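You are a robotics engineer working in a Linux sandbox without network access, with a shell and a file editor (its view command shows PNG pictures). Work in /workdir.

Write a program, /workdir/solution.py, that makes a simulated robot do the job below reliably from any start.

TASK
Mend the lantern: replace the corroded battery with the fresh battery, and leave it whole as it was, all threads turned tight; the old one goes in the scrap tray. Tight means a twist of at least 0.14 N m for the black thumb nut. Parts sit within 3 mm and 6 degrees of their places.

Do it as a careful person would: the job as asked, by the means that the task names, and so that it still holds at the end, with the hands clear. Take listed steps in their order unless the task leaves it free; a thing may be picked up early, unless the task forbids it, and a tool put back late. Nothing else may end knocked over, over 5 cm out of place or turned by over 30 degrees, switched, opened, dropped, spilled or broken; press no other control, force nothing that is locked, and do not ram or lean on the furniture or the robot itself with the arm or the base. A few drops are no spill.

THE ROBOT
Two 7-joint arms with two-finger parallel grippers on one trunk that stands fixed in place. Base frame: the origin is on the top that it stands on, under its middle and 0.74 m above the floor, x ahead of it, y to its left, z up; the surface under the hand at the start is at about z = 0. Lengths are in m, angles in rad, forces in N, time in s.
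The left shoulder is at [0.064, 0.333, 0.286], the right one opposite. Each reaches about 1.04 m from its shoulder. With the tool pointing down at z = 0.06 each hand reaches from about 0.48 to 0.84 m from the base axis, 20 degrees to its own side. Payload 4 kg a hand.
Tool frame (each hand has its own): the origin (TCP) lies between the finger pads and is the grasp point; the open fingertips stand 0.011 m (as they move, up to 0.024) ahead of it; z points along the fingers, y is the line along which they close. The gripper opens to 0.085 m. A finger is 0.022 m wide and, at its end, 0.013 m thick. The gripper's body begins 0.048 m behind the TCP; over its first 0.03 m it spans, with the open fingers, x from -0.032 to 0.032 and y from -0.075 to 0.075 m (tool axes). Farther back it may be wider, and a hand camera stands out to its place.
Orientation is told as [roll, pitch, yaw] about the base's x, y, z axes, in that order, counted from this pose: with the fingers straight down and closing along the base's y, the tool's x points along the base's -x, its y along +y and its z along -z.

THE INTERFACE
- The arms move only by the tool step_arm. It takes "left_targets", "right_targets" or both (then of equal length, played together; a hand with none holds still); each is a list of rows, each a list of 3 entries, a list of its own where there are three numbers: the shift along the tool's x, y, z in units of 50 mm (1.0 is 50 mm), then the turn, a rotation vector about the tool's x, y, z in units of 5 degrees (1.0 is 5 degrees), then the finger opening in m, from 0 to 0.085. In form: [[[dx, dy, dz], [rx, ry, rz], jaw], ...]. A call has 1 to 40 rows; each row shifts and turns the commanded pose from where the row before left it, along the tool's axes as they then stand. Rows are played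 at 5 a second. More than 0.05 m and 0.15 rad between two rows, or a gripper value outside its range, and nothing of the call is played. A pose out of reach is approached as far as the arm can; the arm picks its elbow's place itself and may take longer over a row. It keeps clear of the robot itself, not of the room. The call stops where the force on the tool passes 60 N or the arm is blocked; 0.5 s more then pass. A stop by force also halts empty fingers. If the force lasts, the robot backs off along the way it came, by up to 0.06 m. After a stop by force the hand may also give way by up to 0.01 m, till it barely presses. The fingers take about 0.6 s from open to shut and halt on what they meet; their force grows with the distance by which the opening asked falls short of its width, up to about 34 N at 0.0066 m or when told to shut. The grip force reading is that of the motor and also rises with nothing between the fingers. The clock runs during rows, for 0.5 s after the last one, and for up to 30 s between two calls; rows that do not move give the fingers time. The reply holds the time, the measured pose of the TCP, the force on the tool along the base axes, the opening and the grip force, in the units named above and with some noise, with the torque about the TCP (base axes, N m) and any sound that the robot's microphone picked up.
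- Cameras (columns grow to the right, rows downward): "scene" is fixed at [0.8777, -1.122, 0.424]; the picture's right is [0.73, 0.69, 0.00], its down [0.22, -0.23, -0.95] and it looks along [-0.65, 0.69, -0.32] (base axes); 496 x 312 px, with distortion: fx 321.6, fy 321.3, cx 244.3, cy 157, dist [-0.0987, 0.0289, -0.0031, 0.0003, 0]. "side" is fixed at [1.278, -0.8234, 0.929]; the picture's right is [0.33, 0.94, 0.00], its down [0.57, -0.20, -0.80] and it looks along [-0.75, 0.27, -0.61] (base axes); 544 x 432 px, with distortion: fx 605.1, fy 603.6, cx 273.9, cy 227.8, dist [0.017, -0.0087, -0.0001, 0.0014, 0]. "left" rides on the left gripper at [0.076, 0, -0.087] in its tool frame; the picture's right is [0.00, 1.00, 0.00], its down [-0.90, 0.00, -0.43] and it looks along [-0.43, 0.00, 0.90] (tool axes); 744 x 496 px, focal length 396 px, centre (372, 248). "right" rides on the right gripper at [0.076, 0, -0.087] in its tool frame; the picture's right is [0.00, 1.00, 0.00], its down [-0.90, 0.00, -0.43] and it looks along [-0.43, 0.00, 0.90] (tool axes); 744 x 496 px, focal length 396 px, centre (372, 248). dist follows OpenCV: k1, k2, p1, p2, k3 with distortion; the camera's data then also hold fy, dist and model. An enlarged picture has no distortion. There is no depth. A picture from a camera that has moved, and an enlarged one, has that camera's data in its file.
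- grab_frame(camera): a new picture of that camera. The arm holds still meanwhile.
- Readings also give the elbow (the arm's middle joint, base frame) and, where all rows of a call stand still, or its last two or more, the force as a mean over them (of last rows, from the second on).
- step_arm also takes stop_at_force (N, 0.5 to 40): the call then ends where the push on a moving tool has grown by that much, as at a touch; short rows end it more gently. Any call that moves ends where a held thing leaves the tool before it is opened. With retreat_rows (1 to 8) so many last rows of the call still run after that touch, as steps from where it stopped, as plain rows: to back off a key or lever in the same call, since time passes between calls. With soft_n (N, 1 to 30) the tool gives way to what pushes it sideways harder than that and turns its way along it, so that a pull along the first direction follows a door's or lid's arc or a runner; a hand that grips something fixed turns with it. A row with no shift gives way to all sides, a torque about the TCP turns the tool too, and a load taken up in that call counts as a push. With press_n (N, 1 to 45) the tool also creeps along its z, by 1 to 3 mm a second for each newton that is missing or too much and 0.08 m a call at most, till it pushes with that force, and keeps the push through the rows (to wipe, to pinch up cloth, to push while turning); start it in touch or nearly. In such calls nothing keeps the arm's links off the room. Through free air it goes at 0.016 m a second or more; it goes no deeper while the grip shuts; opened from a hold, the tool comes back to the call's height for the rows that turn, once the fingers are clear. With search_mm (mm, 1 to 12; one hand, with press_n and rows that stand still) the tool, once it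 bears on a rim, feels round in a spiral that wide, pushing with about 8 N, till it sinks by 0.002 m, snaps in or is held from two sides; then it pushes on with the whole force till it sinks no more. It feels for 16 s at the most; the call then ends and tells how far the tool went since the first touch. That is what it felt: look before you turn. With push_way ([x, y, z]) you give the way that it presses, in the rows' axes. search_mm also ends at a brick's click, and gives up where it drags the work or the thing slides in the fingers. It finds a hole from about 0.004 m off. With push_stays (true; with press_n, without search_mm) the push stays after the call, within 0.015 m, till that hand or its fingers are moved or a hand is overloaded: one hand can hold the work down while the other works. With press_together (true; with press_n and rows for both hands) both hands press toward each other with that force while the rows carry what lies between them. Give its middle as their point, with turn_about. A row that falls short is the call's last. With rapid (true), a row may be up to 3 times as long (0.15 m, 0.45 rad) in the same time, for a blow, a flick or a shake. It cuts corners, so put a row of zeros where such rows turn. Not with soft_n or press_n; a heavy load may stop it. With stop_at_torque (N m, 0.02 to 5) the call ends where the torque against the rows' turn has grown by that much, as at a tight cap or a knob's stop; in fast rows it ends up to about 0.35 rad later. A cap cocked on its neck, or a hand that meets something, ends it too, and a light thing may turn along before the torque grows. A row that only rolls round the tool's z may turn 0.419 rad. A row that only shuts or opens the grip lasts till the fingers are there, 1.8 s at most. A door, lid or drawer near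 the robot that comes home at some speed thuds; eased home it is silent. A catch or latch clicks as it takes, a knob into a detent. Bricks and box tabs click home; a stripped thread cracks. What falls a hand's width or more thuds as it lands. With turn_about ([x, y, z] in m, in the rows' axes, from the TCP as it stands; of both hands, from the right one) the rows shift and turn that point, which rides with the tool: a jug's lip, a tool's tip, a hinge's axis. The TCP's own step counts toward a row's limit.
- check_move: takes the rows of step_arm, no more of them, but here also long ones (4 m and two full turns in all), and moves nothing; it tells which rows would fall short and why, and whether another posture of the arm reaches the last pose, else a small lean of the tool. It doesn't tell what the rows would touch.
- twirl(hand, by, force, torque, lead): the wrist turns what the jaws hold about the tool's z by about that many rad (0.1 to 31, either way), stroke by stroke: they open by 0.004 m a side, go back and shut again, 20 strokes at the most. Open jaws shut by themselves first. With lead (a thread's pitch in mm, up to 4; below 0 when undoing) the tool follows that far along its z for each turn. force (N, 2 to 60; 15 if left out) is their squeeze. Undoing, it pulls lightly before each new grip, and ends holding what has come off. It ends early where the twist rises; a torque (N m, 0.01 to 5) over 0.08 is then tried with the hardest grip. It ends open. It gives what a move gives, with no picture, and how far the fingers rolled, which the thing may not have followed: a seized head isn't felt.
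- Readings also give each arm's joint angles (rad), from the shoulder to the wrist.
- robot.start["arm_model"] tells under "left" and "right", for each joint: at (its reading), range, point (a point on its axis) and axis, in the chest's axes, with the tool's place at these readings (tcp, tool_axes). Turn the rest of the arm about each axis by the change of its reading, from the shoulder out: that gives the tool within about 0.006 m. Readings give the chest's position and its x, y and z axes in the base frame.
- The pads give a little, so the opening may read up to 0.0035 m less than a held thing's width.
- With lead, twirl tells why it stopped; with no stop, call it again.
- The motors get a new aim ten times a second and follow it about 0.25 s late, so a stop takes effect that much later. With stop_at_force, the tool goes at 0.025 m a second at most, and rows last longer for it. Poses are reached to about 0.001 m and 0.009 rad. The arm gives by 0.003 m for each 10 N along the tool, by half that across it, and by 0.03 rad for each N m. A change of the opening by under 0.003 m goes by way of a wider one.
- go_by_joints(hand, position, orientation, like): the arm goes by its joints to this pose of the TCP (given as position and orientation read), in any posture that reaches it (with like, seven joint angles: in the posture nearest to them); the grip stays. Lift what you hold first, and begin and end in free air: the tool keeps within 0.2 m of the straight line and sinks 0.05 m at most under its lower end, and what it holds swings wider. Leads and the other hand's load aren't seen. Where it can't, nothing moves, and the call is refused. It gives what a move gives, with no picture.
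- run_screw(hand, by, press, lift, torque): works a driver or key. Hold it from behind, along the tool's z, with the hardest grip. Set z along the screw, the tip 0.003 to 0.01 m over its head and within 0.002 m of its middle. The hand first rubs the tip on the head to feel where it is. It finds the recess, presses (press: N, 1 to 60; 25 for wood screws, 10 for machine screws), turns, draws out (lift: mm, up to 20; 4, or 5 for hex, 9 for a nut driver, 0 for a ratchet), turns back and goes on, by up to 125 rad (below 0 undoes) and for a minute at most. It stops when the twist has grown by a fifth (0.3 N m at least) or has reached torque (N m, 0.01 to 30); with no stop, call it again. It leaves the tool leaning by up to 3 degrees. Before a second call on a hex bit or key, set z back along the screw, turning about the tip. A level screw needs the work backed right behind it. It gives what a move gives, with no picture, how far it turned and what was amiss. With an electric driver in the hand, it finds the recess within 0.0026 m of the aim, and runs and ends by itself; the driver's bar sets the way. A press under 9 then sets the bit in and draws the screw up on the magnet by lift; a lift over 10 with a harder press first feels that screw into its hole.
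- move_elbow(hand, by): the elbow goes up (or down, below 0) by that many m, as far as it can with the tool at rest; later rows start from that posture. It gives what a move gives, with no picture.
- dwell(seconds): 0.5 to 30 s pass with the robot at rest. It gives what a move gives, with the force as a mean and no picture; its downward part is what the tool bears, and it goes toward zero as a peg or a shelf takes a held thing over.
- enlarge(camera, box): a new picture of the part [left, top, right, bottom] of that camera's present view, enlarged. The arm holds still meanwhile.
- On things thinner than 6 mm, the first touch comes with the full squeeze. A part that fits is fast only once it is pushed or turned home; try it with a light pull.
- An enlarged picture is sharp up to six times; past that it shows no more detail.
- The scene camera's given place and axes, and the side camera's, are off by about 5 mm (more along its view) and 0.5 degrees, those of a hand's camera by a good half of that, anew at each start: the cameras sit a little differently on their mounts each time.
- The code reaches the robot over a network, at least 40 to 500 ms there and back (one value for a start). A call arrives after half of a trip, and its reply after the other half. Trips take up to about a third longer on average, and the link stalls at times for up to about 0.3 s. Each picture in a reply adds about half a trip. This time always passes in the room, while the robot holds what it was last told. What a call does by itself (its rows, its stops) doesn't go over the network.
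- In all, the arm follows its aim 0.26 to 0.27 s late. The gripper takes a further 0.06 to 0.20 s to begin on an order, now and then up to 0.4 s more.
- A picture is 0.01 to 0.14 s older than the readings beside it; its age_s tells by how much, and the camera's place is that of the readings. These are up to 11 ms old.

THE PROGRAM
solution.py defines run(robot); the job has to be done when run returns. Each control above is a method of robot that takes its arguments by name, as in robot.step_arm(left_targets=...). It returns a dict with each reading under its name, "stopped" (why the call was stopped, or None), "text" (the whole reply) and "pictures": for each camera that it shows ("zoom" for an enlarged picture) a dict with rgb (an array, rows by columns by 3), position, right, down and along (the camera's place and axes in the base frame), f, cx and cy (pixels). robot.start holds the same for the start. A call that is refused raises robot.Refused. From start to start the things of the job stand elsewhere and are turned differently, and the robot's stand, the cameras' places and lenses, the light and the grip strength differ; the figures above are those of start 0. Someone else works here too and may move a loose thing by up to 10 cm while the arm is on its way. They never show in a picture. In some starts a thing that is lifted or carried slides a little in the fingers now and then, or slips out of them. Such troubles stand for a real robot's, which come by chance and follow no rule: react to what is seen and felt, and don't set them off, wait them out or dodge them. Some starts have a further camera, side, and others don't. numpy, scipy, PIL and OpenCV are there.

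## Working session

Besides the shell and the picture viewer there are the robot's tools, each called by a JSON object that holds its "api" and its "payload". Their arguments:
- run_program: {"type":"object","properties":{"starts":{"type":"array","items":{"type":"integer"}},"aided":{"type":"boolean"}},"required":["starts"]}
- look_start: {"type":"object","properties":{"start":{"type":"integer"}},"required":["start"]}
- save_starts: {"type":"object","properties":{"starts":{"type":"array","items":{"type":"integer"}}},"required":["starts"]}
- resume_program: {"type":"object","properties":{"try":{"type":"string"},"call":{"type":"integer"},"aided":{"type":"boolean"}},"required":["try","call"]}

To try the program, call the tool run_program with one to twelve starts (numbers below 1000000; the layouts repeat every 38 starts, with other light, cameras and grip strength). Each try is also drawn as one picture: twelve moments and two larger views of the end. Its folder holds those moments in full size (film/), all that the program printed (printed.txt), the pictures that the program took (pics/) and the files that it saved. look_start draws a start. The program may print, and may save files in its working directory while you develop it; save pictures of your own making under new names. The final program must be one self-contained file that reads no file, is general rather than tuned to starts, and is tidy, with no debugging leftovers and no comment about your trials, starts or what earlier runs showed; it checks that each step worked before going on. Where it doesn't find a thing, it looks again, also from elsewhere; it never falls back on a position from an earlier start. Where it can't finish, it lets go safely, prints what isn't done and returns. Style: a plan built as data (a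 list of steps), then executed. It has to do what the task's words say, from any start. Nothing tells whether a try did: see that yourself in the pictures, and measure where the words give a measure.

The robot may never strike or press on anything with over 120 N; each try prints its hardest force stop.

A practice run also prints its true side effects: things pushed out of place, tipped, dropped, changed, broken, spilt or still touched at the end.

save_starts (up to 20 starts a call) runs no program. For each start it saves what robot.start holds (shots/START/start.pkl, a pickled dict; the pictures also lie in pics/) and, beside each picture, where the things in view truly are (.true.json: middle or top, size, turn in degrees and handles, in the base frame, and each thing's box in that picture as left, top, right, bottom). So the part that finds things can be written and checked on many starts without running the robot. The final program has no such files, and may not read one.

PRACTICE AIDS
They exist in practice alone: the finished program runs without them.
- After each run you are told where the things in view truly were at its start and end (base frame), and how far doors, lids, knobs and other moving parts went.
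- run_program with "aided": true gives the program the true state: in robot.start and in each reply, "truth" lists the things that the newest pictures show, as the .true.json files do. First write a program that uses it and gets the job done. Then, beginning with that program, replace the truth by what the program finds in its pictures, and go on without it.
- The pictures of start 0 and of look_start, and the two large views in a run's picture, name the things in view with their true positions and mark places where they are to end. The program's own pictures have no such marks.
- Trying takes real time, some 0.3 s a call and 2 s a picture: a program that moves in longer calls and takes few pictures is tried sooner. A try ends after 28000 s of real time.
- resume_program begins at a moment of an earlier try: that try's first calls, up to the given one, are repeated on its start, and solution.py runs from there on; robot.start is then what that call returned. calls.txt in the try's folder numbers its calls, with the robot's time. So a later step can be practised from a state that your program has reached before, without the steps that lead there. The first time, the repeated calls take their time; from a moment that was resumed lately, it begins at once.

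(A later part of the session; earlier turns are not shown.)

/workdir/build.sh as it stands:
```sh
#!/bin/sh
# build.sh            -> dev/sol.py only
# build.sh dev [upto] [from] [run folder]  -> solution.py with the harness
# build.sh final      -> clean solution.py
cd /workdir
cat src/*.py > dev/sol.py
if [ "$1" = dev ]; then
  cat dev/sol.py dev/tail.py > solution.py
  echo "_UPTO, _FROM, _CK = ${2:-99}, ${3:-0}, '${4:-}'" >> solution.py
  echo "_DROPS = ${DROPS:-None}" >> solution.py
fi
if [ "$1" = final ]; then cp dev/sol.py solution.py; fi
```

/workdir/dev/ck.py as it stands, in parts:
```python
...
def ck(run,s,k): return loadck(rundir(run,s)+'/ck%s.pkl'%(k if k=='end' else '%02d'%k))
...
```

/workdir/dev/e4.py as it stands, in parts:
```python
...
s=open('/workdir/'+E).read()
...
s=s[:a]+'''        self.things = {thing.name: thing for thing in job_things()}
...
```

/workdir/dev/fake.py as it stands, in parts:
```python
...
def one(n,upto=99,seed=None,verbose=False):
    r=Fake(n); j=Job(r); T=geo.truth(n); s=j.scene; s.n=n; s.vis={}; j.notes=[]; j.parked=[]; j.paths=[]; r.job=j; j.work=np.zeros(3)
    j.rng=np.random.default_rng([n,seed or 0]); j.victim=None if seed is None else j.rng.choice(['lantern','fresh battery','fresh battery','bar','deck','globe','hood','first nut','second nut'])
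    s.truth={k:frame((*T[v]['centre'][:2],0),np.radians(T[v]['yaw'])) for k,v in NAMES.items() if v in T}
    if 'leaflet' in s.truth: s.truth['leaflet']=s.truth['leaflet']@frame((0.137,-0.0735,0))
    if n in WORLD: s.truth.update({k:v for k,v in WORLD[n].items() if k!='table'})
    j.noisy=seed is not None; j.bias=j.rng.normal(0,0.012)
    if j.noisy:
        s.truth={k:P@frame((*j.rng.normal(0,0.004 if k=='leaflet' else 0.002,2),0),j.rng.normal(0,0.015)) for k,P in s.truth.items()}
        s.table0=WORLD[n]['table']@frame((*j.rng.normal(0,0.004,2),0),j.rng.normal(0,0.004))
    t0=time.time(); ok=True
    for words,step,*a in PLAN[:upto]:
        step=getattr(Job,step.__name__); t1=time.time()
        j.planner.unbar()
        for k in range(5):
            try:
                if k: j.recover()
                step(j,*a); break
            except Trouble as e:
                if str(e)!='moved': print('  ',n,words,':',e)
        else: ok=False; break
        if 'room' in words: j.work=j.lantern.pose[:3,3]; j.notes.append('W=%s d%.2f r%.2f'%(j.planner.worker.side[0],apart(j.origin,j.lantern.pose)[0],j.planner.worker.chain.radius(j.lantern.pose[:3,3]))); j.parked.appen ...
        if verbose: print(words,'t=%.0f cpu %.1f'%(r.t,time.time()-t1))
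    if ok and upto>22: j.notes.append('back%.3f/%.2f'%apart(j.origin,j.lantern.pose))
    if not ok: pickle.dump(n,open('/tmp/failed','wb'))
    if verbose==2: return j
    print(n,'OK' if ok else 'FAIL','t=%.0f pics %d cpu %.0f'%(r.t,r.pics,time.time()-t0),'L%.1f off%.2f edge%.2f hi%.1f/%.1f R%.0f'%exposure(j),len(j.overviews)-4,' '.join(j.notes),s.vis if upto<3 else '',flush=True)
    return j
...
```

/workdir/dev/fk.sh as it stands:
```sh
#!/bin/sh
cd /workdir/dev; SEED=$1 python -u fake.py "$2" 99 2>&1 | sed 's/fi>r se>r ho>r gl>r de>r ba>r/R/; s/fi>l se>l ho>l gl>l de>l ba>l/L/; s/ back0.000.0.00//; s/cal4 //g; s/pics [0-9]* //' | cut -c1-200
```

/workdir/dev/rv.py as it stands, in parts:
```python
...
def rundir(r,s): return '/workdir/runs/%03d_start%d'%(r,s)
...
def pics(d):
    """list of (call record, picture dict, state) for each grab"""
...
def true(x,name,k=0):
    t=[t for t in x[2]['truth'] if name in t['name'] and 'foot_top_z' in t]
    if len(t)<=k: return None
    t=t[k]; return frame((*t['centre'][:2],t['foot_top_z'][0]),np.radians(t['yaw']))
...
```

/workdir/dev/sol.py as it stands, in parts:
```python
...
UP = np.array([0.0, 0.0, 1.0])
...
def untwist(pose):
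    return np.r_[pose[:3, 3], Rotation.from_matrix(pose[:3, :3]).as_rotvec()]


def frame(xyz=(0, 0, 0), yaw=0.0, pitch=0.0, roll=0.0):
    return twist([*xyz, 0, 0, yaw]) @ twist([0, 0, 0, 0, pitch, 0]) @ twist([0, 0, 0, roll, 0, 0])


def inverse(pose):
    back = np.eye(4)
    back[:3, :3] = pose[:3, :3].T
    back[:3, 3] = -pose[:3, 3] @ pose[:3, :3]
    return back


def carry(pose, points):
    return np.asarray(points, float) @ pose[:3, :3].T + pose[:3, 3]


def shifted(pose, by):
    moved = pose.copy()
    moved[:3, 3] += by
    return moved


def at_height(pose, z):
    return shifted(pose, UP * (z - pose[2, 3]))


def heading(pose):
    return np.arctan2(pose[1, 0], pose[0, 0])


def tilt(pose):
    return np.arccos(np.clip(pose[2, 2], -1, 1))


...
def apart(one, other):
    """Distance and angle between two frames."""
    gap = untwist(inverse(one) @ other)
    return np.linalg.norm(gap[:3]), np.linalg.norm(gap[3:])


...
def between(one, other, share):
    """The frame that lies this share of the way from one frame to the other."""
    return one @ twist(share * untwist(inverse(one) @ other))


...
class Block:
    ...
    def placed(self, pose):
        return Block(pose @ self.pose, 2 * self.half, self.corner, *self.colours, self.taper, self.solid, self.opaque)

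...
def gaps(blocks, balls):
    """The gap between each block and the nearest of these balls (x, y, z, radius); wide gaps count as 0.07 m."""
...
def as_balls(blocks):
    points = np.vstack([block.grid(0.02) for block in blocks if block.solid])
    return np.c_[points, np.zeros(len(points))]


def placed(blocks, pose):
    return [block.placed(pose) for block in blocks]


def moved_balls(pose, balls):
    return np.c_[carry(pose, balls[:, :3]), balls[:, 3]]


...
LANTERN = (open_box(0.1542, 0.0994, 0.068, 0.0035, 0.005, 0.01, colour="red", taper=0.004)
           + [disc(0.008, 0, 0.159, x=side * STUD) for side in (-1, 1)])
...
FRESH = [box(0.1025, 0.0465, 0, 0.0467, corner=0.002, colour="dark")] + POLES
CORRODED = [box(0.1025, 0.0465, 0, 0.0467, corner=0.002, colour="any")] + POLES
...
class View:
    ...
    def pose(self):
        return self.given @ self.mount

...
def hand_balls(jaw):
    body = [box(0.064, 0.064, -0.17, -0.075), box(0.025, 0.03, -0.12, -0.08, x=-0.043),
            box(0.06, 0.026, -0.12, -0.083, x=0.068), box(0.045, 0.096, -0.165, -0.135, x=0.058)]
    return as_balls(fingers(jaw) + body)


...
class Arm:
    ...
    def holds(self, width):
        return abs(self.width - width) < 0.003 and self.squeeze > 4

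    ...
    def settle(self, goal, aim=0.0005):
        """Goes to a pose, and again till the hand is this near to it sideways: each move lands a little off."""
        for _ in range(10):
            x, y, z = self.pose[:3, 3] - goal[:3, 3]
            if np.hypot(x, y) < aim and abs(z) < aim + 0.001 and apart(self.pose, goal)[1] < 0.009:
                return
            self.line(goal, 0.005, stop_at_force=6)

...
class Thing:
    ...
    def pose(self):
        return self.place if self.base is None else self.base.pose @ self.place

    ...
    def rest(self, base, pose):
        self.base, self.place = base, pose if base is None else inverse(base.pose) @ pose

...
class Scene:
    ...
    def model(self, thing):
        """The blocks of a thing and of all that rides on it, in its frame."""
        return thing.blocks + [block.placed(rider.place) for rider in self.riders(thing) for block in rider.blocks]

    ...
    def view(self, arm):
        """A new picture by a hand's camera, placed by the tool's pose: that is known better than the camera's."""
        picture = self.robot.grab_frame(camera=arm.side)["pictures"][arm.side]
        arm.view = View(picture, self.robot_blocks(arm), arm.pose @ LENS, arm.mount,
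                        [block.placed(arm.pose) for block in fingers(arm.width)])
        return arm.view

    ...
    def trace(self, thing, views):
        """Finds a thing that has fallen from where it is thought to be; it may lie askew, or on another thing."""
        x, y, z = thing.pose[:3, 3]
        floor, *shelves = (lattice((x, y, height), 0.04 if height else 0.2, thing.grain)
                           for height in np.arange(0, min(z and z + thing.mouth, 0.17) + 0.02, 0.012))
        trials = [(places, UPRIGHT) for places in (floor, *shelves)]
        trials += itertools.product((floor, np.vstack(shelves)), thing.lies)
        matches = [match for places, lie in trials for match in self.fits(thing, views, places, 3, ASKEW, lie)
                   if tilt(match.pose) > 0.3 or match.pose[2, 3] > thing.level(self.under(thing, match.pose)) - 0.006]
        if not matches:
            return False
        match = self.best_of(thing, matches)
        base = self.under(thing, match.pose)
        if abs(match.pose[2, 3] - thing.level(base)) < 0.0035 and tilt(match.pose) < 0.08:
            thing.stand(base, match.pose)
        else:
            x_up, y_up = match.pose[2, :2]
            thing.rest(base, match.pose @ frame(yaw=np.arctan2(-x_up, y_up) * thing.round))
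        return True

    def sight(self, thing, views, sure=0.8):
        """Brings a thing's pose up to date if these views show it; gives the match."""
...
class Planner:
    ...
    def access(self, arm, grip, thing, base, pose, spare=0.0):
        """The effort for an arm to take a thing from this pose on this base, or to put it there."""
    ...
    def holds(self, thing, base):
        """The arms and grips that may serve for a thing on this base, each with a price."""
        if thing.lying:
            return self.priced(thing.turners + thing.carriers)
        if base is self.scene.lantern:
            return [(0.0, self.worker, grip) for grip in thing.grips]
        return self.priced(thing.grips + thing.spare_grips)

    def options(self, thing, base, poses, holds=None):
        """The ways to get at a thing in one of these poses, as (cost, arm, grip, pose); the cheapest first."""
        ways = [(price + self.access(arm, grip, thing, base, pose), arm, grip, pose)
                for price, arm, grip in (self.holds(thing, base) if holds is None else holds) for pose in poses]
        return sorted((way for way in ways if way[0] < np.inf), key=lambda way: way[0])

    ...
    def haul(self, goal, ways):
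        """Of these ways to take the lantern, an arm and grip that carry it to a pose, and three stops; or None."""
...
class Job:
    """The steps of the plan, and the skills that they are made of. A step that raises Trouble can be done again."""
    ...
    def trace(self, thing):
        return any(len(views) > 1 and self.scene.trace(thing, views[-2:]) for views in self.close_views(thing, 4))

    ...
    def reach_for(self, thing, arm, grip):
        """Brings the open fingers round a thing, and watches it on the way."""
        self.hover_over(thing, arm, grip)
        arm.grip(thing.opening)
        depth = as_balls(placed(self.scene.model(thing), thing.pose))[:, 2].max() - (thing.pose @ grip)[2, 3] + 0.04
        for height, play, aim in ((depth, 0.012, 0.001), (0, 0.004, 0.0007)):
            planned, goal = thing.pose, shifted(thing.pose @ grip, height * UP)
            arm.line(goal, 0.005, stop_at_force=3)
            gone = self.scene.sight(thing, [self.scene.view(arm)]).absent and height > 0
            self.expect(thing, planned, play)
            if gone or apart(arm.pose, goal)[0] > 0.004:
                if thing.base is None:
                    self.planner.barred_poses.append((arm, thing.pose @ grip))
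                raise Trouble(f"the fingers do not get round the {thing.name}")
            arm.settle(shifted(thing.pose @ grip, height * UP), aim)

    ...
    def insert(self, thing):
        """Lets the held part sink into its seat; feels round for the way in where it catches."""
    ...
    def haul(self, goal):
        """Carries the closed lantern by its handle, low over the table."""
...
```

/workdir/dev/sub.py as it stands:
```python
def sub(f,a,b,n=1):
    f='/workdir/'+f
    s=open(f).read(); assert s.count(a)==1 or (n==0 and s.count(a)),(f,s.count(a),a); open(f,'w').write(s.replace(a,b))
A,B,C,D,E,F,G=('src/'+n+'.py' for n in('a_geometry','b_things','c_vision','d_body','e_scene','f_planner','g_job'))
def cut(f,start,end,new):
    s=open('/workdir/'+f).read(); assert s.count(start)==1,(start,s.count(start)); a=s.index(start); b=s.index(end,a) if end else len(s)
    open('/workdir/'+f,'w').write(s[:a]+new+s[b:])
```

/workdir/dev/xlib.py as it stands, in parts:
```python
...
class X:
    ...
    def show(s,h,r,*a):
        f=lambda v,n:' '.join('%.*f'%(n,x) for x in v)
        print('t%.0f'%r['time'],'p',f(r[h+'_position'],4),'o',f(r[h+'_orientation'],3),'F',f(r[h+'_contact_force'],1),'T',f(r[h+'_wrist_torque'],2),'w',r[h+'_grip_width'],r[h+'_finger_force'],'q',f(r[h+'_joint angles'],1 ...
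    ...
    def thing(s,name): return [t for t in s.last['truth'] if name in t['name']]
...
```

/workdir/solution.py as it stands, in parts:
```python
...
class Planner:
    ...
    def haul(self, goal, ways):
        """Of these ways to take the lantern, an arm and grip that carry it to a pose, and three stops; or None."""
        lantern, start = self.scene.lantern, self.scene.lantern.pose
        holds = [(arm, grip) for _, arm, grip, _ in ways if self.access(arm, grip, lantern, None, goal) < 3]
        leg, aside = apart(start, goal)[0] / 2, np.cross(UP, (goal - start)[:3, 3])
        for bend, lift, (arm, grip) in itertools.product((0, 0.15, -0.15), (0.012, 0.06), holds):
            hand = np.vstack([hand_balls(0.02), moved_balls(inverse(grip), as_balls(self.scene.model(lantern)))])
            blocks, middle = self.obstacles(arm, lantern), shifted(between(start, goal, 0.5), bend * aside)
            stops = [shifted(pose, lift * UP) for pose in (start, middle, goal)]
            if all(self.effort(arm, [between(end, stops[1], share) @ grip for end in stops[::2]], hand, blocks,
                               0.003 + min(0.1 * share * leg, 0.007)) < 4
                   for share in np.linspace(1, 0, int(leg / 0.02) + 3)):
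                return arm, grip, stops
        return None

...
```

```bash
cd /workdir/dev; cat > e15.py <<'E'
from sub import *
sub(E,'''        x, y, z = thing.pose[:3, 3]
        floor, *shelves''','''        x, y, z = thing.pose[:3, 3]
        for struck in (self.lantern, self.tray):
            if struck is not thing and apart(struck.pose, at_height(thing.pose, 0))[0] < 0.13:
                self.sight(struck, views)
        floor, *shelves''')
sub(F,'''        if base is self.scene.lantern:
            return [(0.0, self.worker, grip) for grip in thing.grips]
''','''        if base is self.scene.lantern:
            pitch = np.arcsin(thing.pose[2, 0]) if thing.base is base and thing.blocks in (FRESH, CORRODED) else 0
            if abs(pitch) > 0.03:
                # Between the studs there is no room for a hand that leans with a battery that lies askew.
                upright = frame((0, 0, 0.03), pitch=pitch) @ frame((0, 0, -0.03))
                return [(0.0, self.worker, upright @ grip) for grip in thing.grips]
            return [(0.0, self.worker, grip) for grip in thing.grips]
''')
E
python e15.py; cat ../src/*.py > /tmp/sol15.py; cat > b9.py <<'E'
import shutil,sys
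sys.path.insert(0,'/tmp/s15'); import os; os.makedirs('/tmp/s15',exist_ok=True); shutil.copy('/tmp/sol15.py','/tmp/s15/sol.py'); import sol
from ck import *
j=ck(33,127,'end'); s=j.scene; arm=j.planner.worker; b=j.things['corroded battery']; L=j.lantern
P={x[0]['n']:x for x in pics(rundir(33,127))}
j0=ck(33,127,11); L.place=j0.lantern.place
b.rest(None,frame((0.327,-0.398,0.133),heading(b.pose))); b.dropped_at=b.pose[:3,3]
V=[view(P[n],arm.mount) for n in (287,289)]
print(s.trace(b,V)); T=true(P[289],'lantern body'); print(L.pose[:3,3]-T[:3,3],np.degrees(heading(L.pose)-heading(T)))
print(carry(b.pose,(0,0,0.0235)),np.degrees(tilt(b.pose)),[t for t in P[289][2]['truth'] if 'corroded' in t['name']][0]['centre'],b.place[2,:3])
for n in (294,296,300):
    m=s.sight(b,[view(P[n],arm.mount)]); print(n,m.hits,m.shown)
for _,a,g in j.planner.holds(b,L):
    tool=b.pose@g; print(untwist(inverse(L.pose@b.seat)@tool)[:3],tool[:3,2],j.planner.access(a,g,b,L,b.pose),gaps(placed(LANTERN,L.pose),moved_balls(tool,hand_balls(b.opening))))
for g in b.grips: 
    tool=L.pose@b.seat@g; print(g[:3,3],tool[:3,2],gaps(placed(LANTERN,L.pose),moved_balls(tool,hand_balls(b.opening))))
show([V[0].rgb,V[1].rgb,view(P[296]).rgb,view(P[300]).rgb],2,500,'/workdir/pics/u.png')
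E
python b9.py
```

```text
True
[0.    0.001 0.   ] -0.22103320567472198
[ 0.334 -0.396  0.043] 15.092457568474737 [0.334, -0.397, 0.042] [-0.139 -0.22   0.966]
294 62 65
296 80 83
300 93 102
[-0.001  0.008  0.067] [-0.086 -0.223 -0.971] 0.29589437266988605 [ 0.07   0.038  0.049  0.059  0.009 -0.002  0.003  0.022]
[0.001 0.008 0.067] [-0.227 -0.083 -0.97 ] 0.041021427366142074 [ 0.07   0.038  0.056  0.058  0.009 -0.001  0.015  0.015]
[-0.001  0.     0.054] [ 0.064 -0.077 -0.995] [ 0.07   0.033  0.051  0.061  0.     0.    -0.003  0.015]
[ 0.001 -0.     0.054] [-0.064  0.077 -0.995] [ 0.07   0.033  0.059  0.053  0.     0.     0.013 -0.003]
```

View /workdir/pics/u.png

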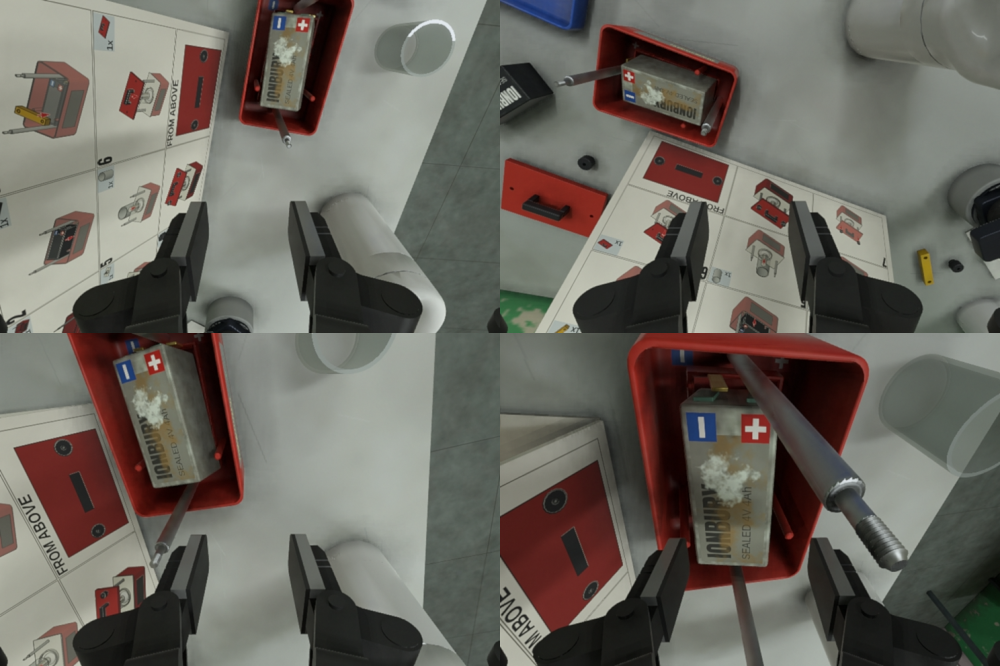

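```bash
cd /workdir/dev; cat > e16.py <<'E'
from sub import *
sub(G,'''        depth = as_balls(placed(self.scene.model(thing), thing.pose))[:, 2].max() - (thing.pose @ grip)[2, 3] + 0.04
''','''        tool = thing.pose @ grip
        depth = as_balls(placed(self.scene.model(thing), thing.pose))[:, 2].max() - tool[2, 3] + 0.04
        way = (UP - tool[2, 1] * tool[:3, 1]) / np.sqrt(1 - tool[2, 1] ** 2)
''')
sub(G,"planned, goal = thing.pose, shifted(thing.pose @ grip, height * UP)","planned, goal = thing.pose, shifted(thing.pose @ grip, height * way)")
sub(G,"arm.settle(shifted(thing.pose @ grip, height * UP), aim)","arm.settle(shifted(thing.pose @ grip, height * way), aim)")
sub(G,'''"""Brings the open fingers round a thing, and watches it on the way."""''','''"""Brings the open fingers down round a thing, square to the line between them, and watches it on the way."""''')
E
python e16.py; sleep 560; cat /tmp/fk11.txt
```

```text
(no output)
```

```bash
for i in $(seq 56); do pgrep -f fake.py >/dev/null || break; sleep 10; done; cat /tmp/fk11.txt | cut -c1-150
```

```text
0 OK t=1382 cpu 66 L8.5 off0.00 edge0.00 hi1.8/0.0 R17 5 W=r d0.06 r0.28 R MOVED fresh battery(0.60,-0.58) 
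1 OK t=1358 cpu 67 L8.2 off0.00 edge0.00 hi1.4/0.0 R17 5 W=r d0.09 r0.29 R MOVED second nut(0.46,-0.44) 
3 OK t=1263 cpu 78 L8.6 off0.00 edge0.00 hi2.0/0.5 R17 5 W=l d0.00 r0.32 L MOVED deck(0.40,-0.08) back0.004/0.01 
2 OK t=1361 cpu 81 L9.1 off0.00 edge0.00 hi2.2/0.0 R17 5 W=r d0.00 r0.30 R lean0.60 fr>r MOVED deck(0.02,0.21) lean0.55 de>r back0.005/0.00 
4 OK t=1391 cpu 68 L7.9 off0.00 edge0.00 hi0.9/0.0 R14 5 W=r d0.09 r0.28 R MOVED first nut(0.23,-0.04) 
5 OK t=1383 cpu 93 L7.8 off0.00 edge0.00 hi1.1/0.0 R16 5 W=r d0.32 r0.55 R MOVED bar(0.39,-0.42) back0.201/0.22 
6 OK t=1396 cpu 70 L8.5 off0.00 edge0.00 hi1.4/0.0 R15 6 lean0.35 W=r d0.13 r0.27 R MOVED second nut(0.30,-0.51) 
7 OK t=1438 cpu 72 L9.0 off0.00 edge0.00 hi0.5/0.0 R16 5 W=r d0.08 r0.28 R lean0.60 fr>r MOVED second nut(0.36,-0.45) 
8 OK t=1500 cpu 78 L9.5 off0.00 edge0.00 hi1.1/0.0 R17 5 W=r d0.06 r0.29 R lean0.35 fr>r MOVED bar(0.30,0.10) cal2 lean0.35 ba>l 
9 OK t=1410 cpu 113 L9.4 off0.00 edge0.00 hi1.0/0.0 R18 5 lean0.35 W=r d0.31 r0.30 R MOVED second nut(0.11,0.11) 
10 OK t=1491 cpu 128 L9.2 off0.00 edge0.00 hi1.6/0.0 R16 5 lean0.35 W=r d0.14 r0.29 R MOVED bar(0.34,0.15) cal2 ba>l 
11 OK t=1440 cpu 77 L9.3 off0.00 edge0.50 hi1.2/0.0 R20 5 W=r d0.03 r0.32 R MOVED deck(-0.27,-0.57) 
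12 OK t=1381 cpu 70 L9.0 off0.00 edge0.00 hi1.9/0.0 R18 5 W=r d0.06 r0.29 R MOVED hood(-0.00,0.15) 
13 OK t=1439 cpu 78 L9.4 off0.00 edge0.00 hi1.6/0.0 R19 5 lean0.35 W=r d0.09 r0.27 R MOVED hood(0.70,-0.19) 
14 OK t=1483 cpu 63 L10.1 off0.00 edge0.00 hi1.1/0.0 R16 5 W=r d0.34 r0.27 R MOVED fresh battery(0.13,-0.13) lean0.35 fr>r 
(16, 99, 11) CRASH [] KeyError(16)
15 OK t=1373 cpu 61 L8.3 off0.00 edge0.00 hi1.7/0.0 R17 5 W=r d0.06 r0.28 R MOVED fresh battery(0.56,-0.46) 
17 OK t=1479 cpu 85 L9.3 off0.00 edge0.00 hi1.4/0.0 R17 5 MOVED lantern(0.30,-0.33) W=r d0.09 r0.28 R SLIDE fresh battery r 0.11 lean0.60 lean0.35 fr>
18 OK t=1403 cpu 66 L8.7 off0.00 edge0.00 hi1.2/0.0 R14 5 W=r d0.08 r0.28 R MOVED bar(0.64,-0.51) 
20 OK t=1518 cpu 76 L10.0 off0.00 edge0.00 hi1.8/0.0 R20 6 lean0.35 W=r d0.10 r0.28 R lean0.55 fr>l MOVED hood(0.42,0.15) 
19 OK t=1534 cpu 89 L10.5 off0.38 edge0.47 hi1.9/0.0 R28 5 W=r d0.00 r0.45 R co>r MOVED deck(-0.10,-0.23) lean0.35 de>r back0.008/0.13 
22 OK t=1399 cpu 71 L7.9 off0.00 edge0.00 hi1.3/0.0 R15 6 lean0.35 W=r d0.13 r0.27 R MOVED hood(-0.01,0.17) 
21 OK t=1438 cpu 85 L10.0 off0.00 edge0.00 hi2.3/0.0 R19 5 W=r d0.30 r0.49 R MOVED second nut(0.48,-0.55) 
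23 OK t=1378 cpu 67 L8.0 off0.00 edge0.00 hi1.0/0.0 R15 5 W=l d0.00 r0.43 L MOVED deck(-0.13,0.24) lean0.35 de>l back0.007/0.13 
24 OK t=1353 cpu 71 L10.2 off0.00 edge0.17 hi1.4/0.0 R18 5 W=r d0.00 r0.35 R MOVED second nut(0.19,-0.68) back0.013/0.10 
26 OK t=1440 cpu 47 L9.3 off0.00 edge0.00 hi1.2/0.0 R19 5 W=r d0.00 r0.41 R lean0.35 fr>l MOVED first nut(-0.06,0.16) back0.007/0.10 
25 OK t=1690 cpu 69 L11.8 off0.00 edge0.00 hi3.4/0.2 R24 5 lean0.30 W=l d0.03 r0.50 L co>l lean0.35 MOVED fresh battery(-0.16,-0.12) fr>r 
27 OK t=1469 cpu 44 L9.1 off0.00 edge0.00 hi1.6/0.0 R18 5 lean0.60 W=r d0.28 r0.38 R lean0.35 fr>r MOVED second nut(0.57,-0.45) lean0.30 
29 OK t=1474 cpu 47 L9.8 off0.00 edge0.00 hi2.2/0.0 R20 6 W=r d0.06 r0.28 R MOVED fresh battery(0.13,-0.20) fr>l 
28 OK t=1623 cpu 83 L11.7 off0.00 edge0.00 hi1.5/0.0 R25 5 MOVED lantern(0.24,-0.19) W=l d0.06 r0.54 L co>l cal0 lean0.60 fr>r 
   31 find the things on it : the fresh battery is not to be seen
31 OK t=1461 cpu 51 L8.7 off0.00 edge0.00 hi2.1/0.0 R18 10 lean0.60 W=r d0.14 r0.28 R MOVED bar(0.40,-0.36) lean0.30 
30 OK t=1696 cpu 87 L11.6 off0.00 edge0.00 hi2.3/0.3 R21 6 lean0.60 W=l d0.06 r0.53 L co>l fr>r MOVED deck(-0.19,-0.05) lean0.30 de>l lean0.60 
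32 OK t=1638 cpu 60 L10.2 off0.00 edge0.29 hi1.4/0.2 R20 5 W=l d0.00 r0.47 L SLIDE fresh battery r 0.05 lean0.00 MOVED fresh battery(-0.01,0.24) lean0
33 OK t=1596 cpu 71 L10.8 off0.00 edge0.00 hi3.1/0.3 R24 5 lean0.60 W=l d0.14 r0.53 L MOVED fresh battery(0.04,-0.21) lean0.75 fr>r lean0.30 
35 OK t=1427 cpu 49 L8.6 off0.00 edge0.00 hi1.7/0.0 R17 6 lean0.35 W=r d0.10 r0.29 R MOVED second nut(0.51,-0.34) 
34 OK t=1812 cpu 164 L13.3 off0.51 edge0.80 hi4.1/0.9 R47 5 lean0.30 W=r d0.04 r0.47 R co>r fr>l MOVED bar(-0.06,0.10) SLIDE bar r 0.05 lean0.35 
36 OK t=1492 cpu 80 L9.6 off0.00 edge0.00 hi2.0/0.0 R19 6 W=l d0.00 r0.53 L co>l MOVED fresh battery(0.22,-0.50) lean0.35 fr>r 
37 OK t=1486 cpu 96 L10.8 off0.00 edge0.00 hi2.3/0.0 R20 5 W=r d0.14 r0.28 R MOVED deck(0.12,0.18) lean0.30 de>r 
```

```bash
cd /workdir; ./build.sh; cd dev; sed -i "s/        s.table0=WORLD\[n\]\['table'\]@/        if n in WORLD: s.table0=WORLD[n]['table']@/" fake.py; cat > b10.py <<'E'
import fake,io,contextlib
from fake import *
np.set_printoptions(suppress=True,precision=3)
old=Job.return_lantern
def rl(j):
    from ck import why
    L=j.lantern; ways=j.planner.options(L,None,[L.pose]); print('here',L.pose[:3,3],'origin',j.origin[:3,3],[(round(w[0],2),w[1].side) for w in ways])
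    for sh in (0,0.125,0.25):
        g=between(j.origin,L.pose,sh); print(sh,[(a.side,round(j.planner.access(a,gr,L,None,g),2)) for _,a,gr,_ in ways], j.planner.haul(g,ways) is not None)
    print([(round(w[0],2),w[1].side) for w in j.planner.options(L,None,[j.origin])])
    old(j)
rl.__name__='return_lantern'; Job.return_lantern=rl
one(5,99,11)
E
python b10.py
```

```text
here [ 0.542 -0.582  0.   ] origin [ 0.265 -0.42  -0.   ] [(np.float64(0.06), 'right'), (np.float64(0.1), 'right'), (np.float64(0.25), 'right'), (np.float64(0.33), 'right'), (np.float64(0.66), 'right'), (np.float64(0.68), 'right'), (np.float64(0.74), 'right'), (np.float64(0.77), 'right'), (np.float64(1.44), 'right'), (np.float64(1.5), 'right')]
0 [('right', np.float64(0.08)), ('right', np.float64(0.08)), ('right', np.float64(0.23)), ('right', np.float64(0.05)), ('right', np.float64(0.2)), ('right', np.float64(0.93)), ('right', np.float64(0.05)), ('right', np.float64(0.04)), ('right', np.float64(0.92)), ('right', np.float64(0.04))] False
0.125 [('right', np.float64(0.08)), ('right', np.float64(0.08)), ('right', np.float64(0.11)), ('right', np.float64(0.05)), ('right', np.float64(0.18)), ('right', np.float64(0.76)), ('right', np.float64(0.05)), ('right', np.float64(0.04)), ('right', np.float64(0.83)), ('right', np.float64(0.04))] False
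0.25 [('right', np.float64(0.07)), ('right', np.float64(0.08)), ('right', np.float64(0.1)), ('right', np.float64(0.06)), ('right', np.float64(0.17)), ('right', np.float64(0.58)), ('right', np.float64(0.05)), ('right', np.float64(0.05)), ('right', np.float64(0.75)), ('right', np.float64(0.04))] False
[(np.float64(0.08), 'right'), (np.float64(0.08), 'right'), (np.float64(0.29), 'right'), (np.float64(0.29), 'right'), (np.float64(0.38), 'right'), (np.float64(0.41), 'right'), (np.float64(0.73), 'right'), (np.float64(0.74), 'right'), (np.float64(1.51), 'right'), (np.float64(1.52), 'right'), (np.float64(2.13), 'left')]
5 OK t=1383 pics 93 cpu 64 L7.8 off0.00 edge0.00 hi1.1/0.0 R16 5 cal4 W=r d0.32 r0.55 cal4 fi>r se>r ho>r gl>r de>r ba>r MOVED bar(0.39,-0.42) back0.201/0.22 
```

```bash
cd /workdir/dev; python - <<'E'
from sub import *
sub(F,"for bend, lift, (arm, grip) in itertools.product((0, 0.15, -0.15), (0.012, 0.06), holds):","for lift, bend, (arm, grip) in itertools.product((0.012, 0.06, 0.08), (0, 0.15, -0.15), holds):")
E
cd ..; ./build.sh final; awk 'length>120{print FILENAME": "FNR}' solution.py; cd dev; ./fk.sh 11 "[5,16,27,34]" | cut -c1-170; mkdir -p src_e16; cp ../src/*.py src_e16/
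```

```text
5 OK t=1394 cpu 63 L8.1 off0.00 edge0.00 hi1.1/0.0 R17 5 W=r d0.32 r0.55 R MOVED bar(0.39,-0.42) 
16 OK t=1535 cpu 73 L10.8 off0.00 edge0.13 hi1.5/0.1 R20 5 MOVED lantern(0.14,-0.15) W=l d0.08 r0.48 L co>l lean0.60 fr>r 
27 OK t=1469 cpu 53 L9.1 off0.00 edge0.00 hi1.6/0.0 R18 5 lean0.60 W=r d0.28 r0.38 R lean0.35 fr>r MOVED second nut(0.57,-0.45) lean0.30 
34 OK t=1812 cpu 156 L13.3 off0.51 edge0.80 hi4.1/0.9 R47 5 lean0.30 W=r d0.04 r0.47 R co>r fr>l MOVED bar(-0.06,0.10) SLIDE bar r 0.05 lean0.35 
```

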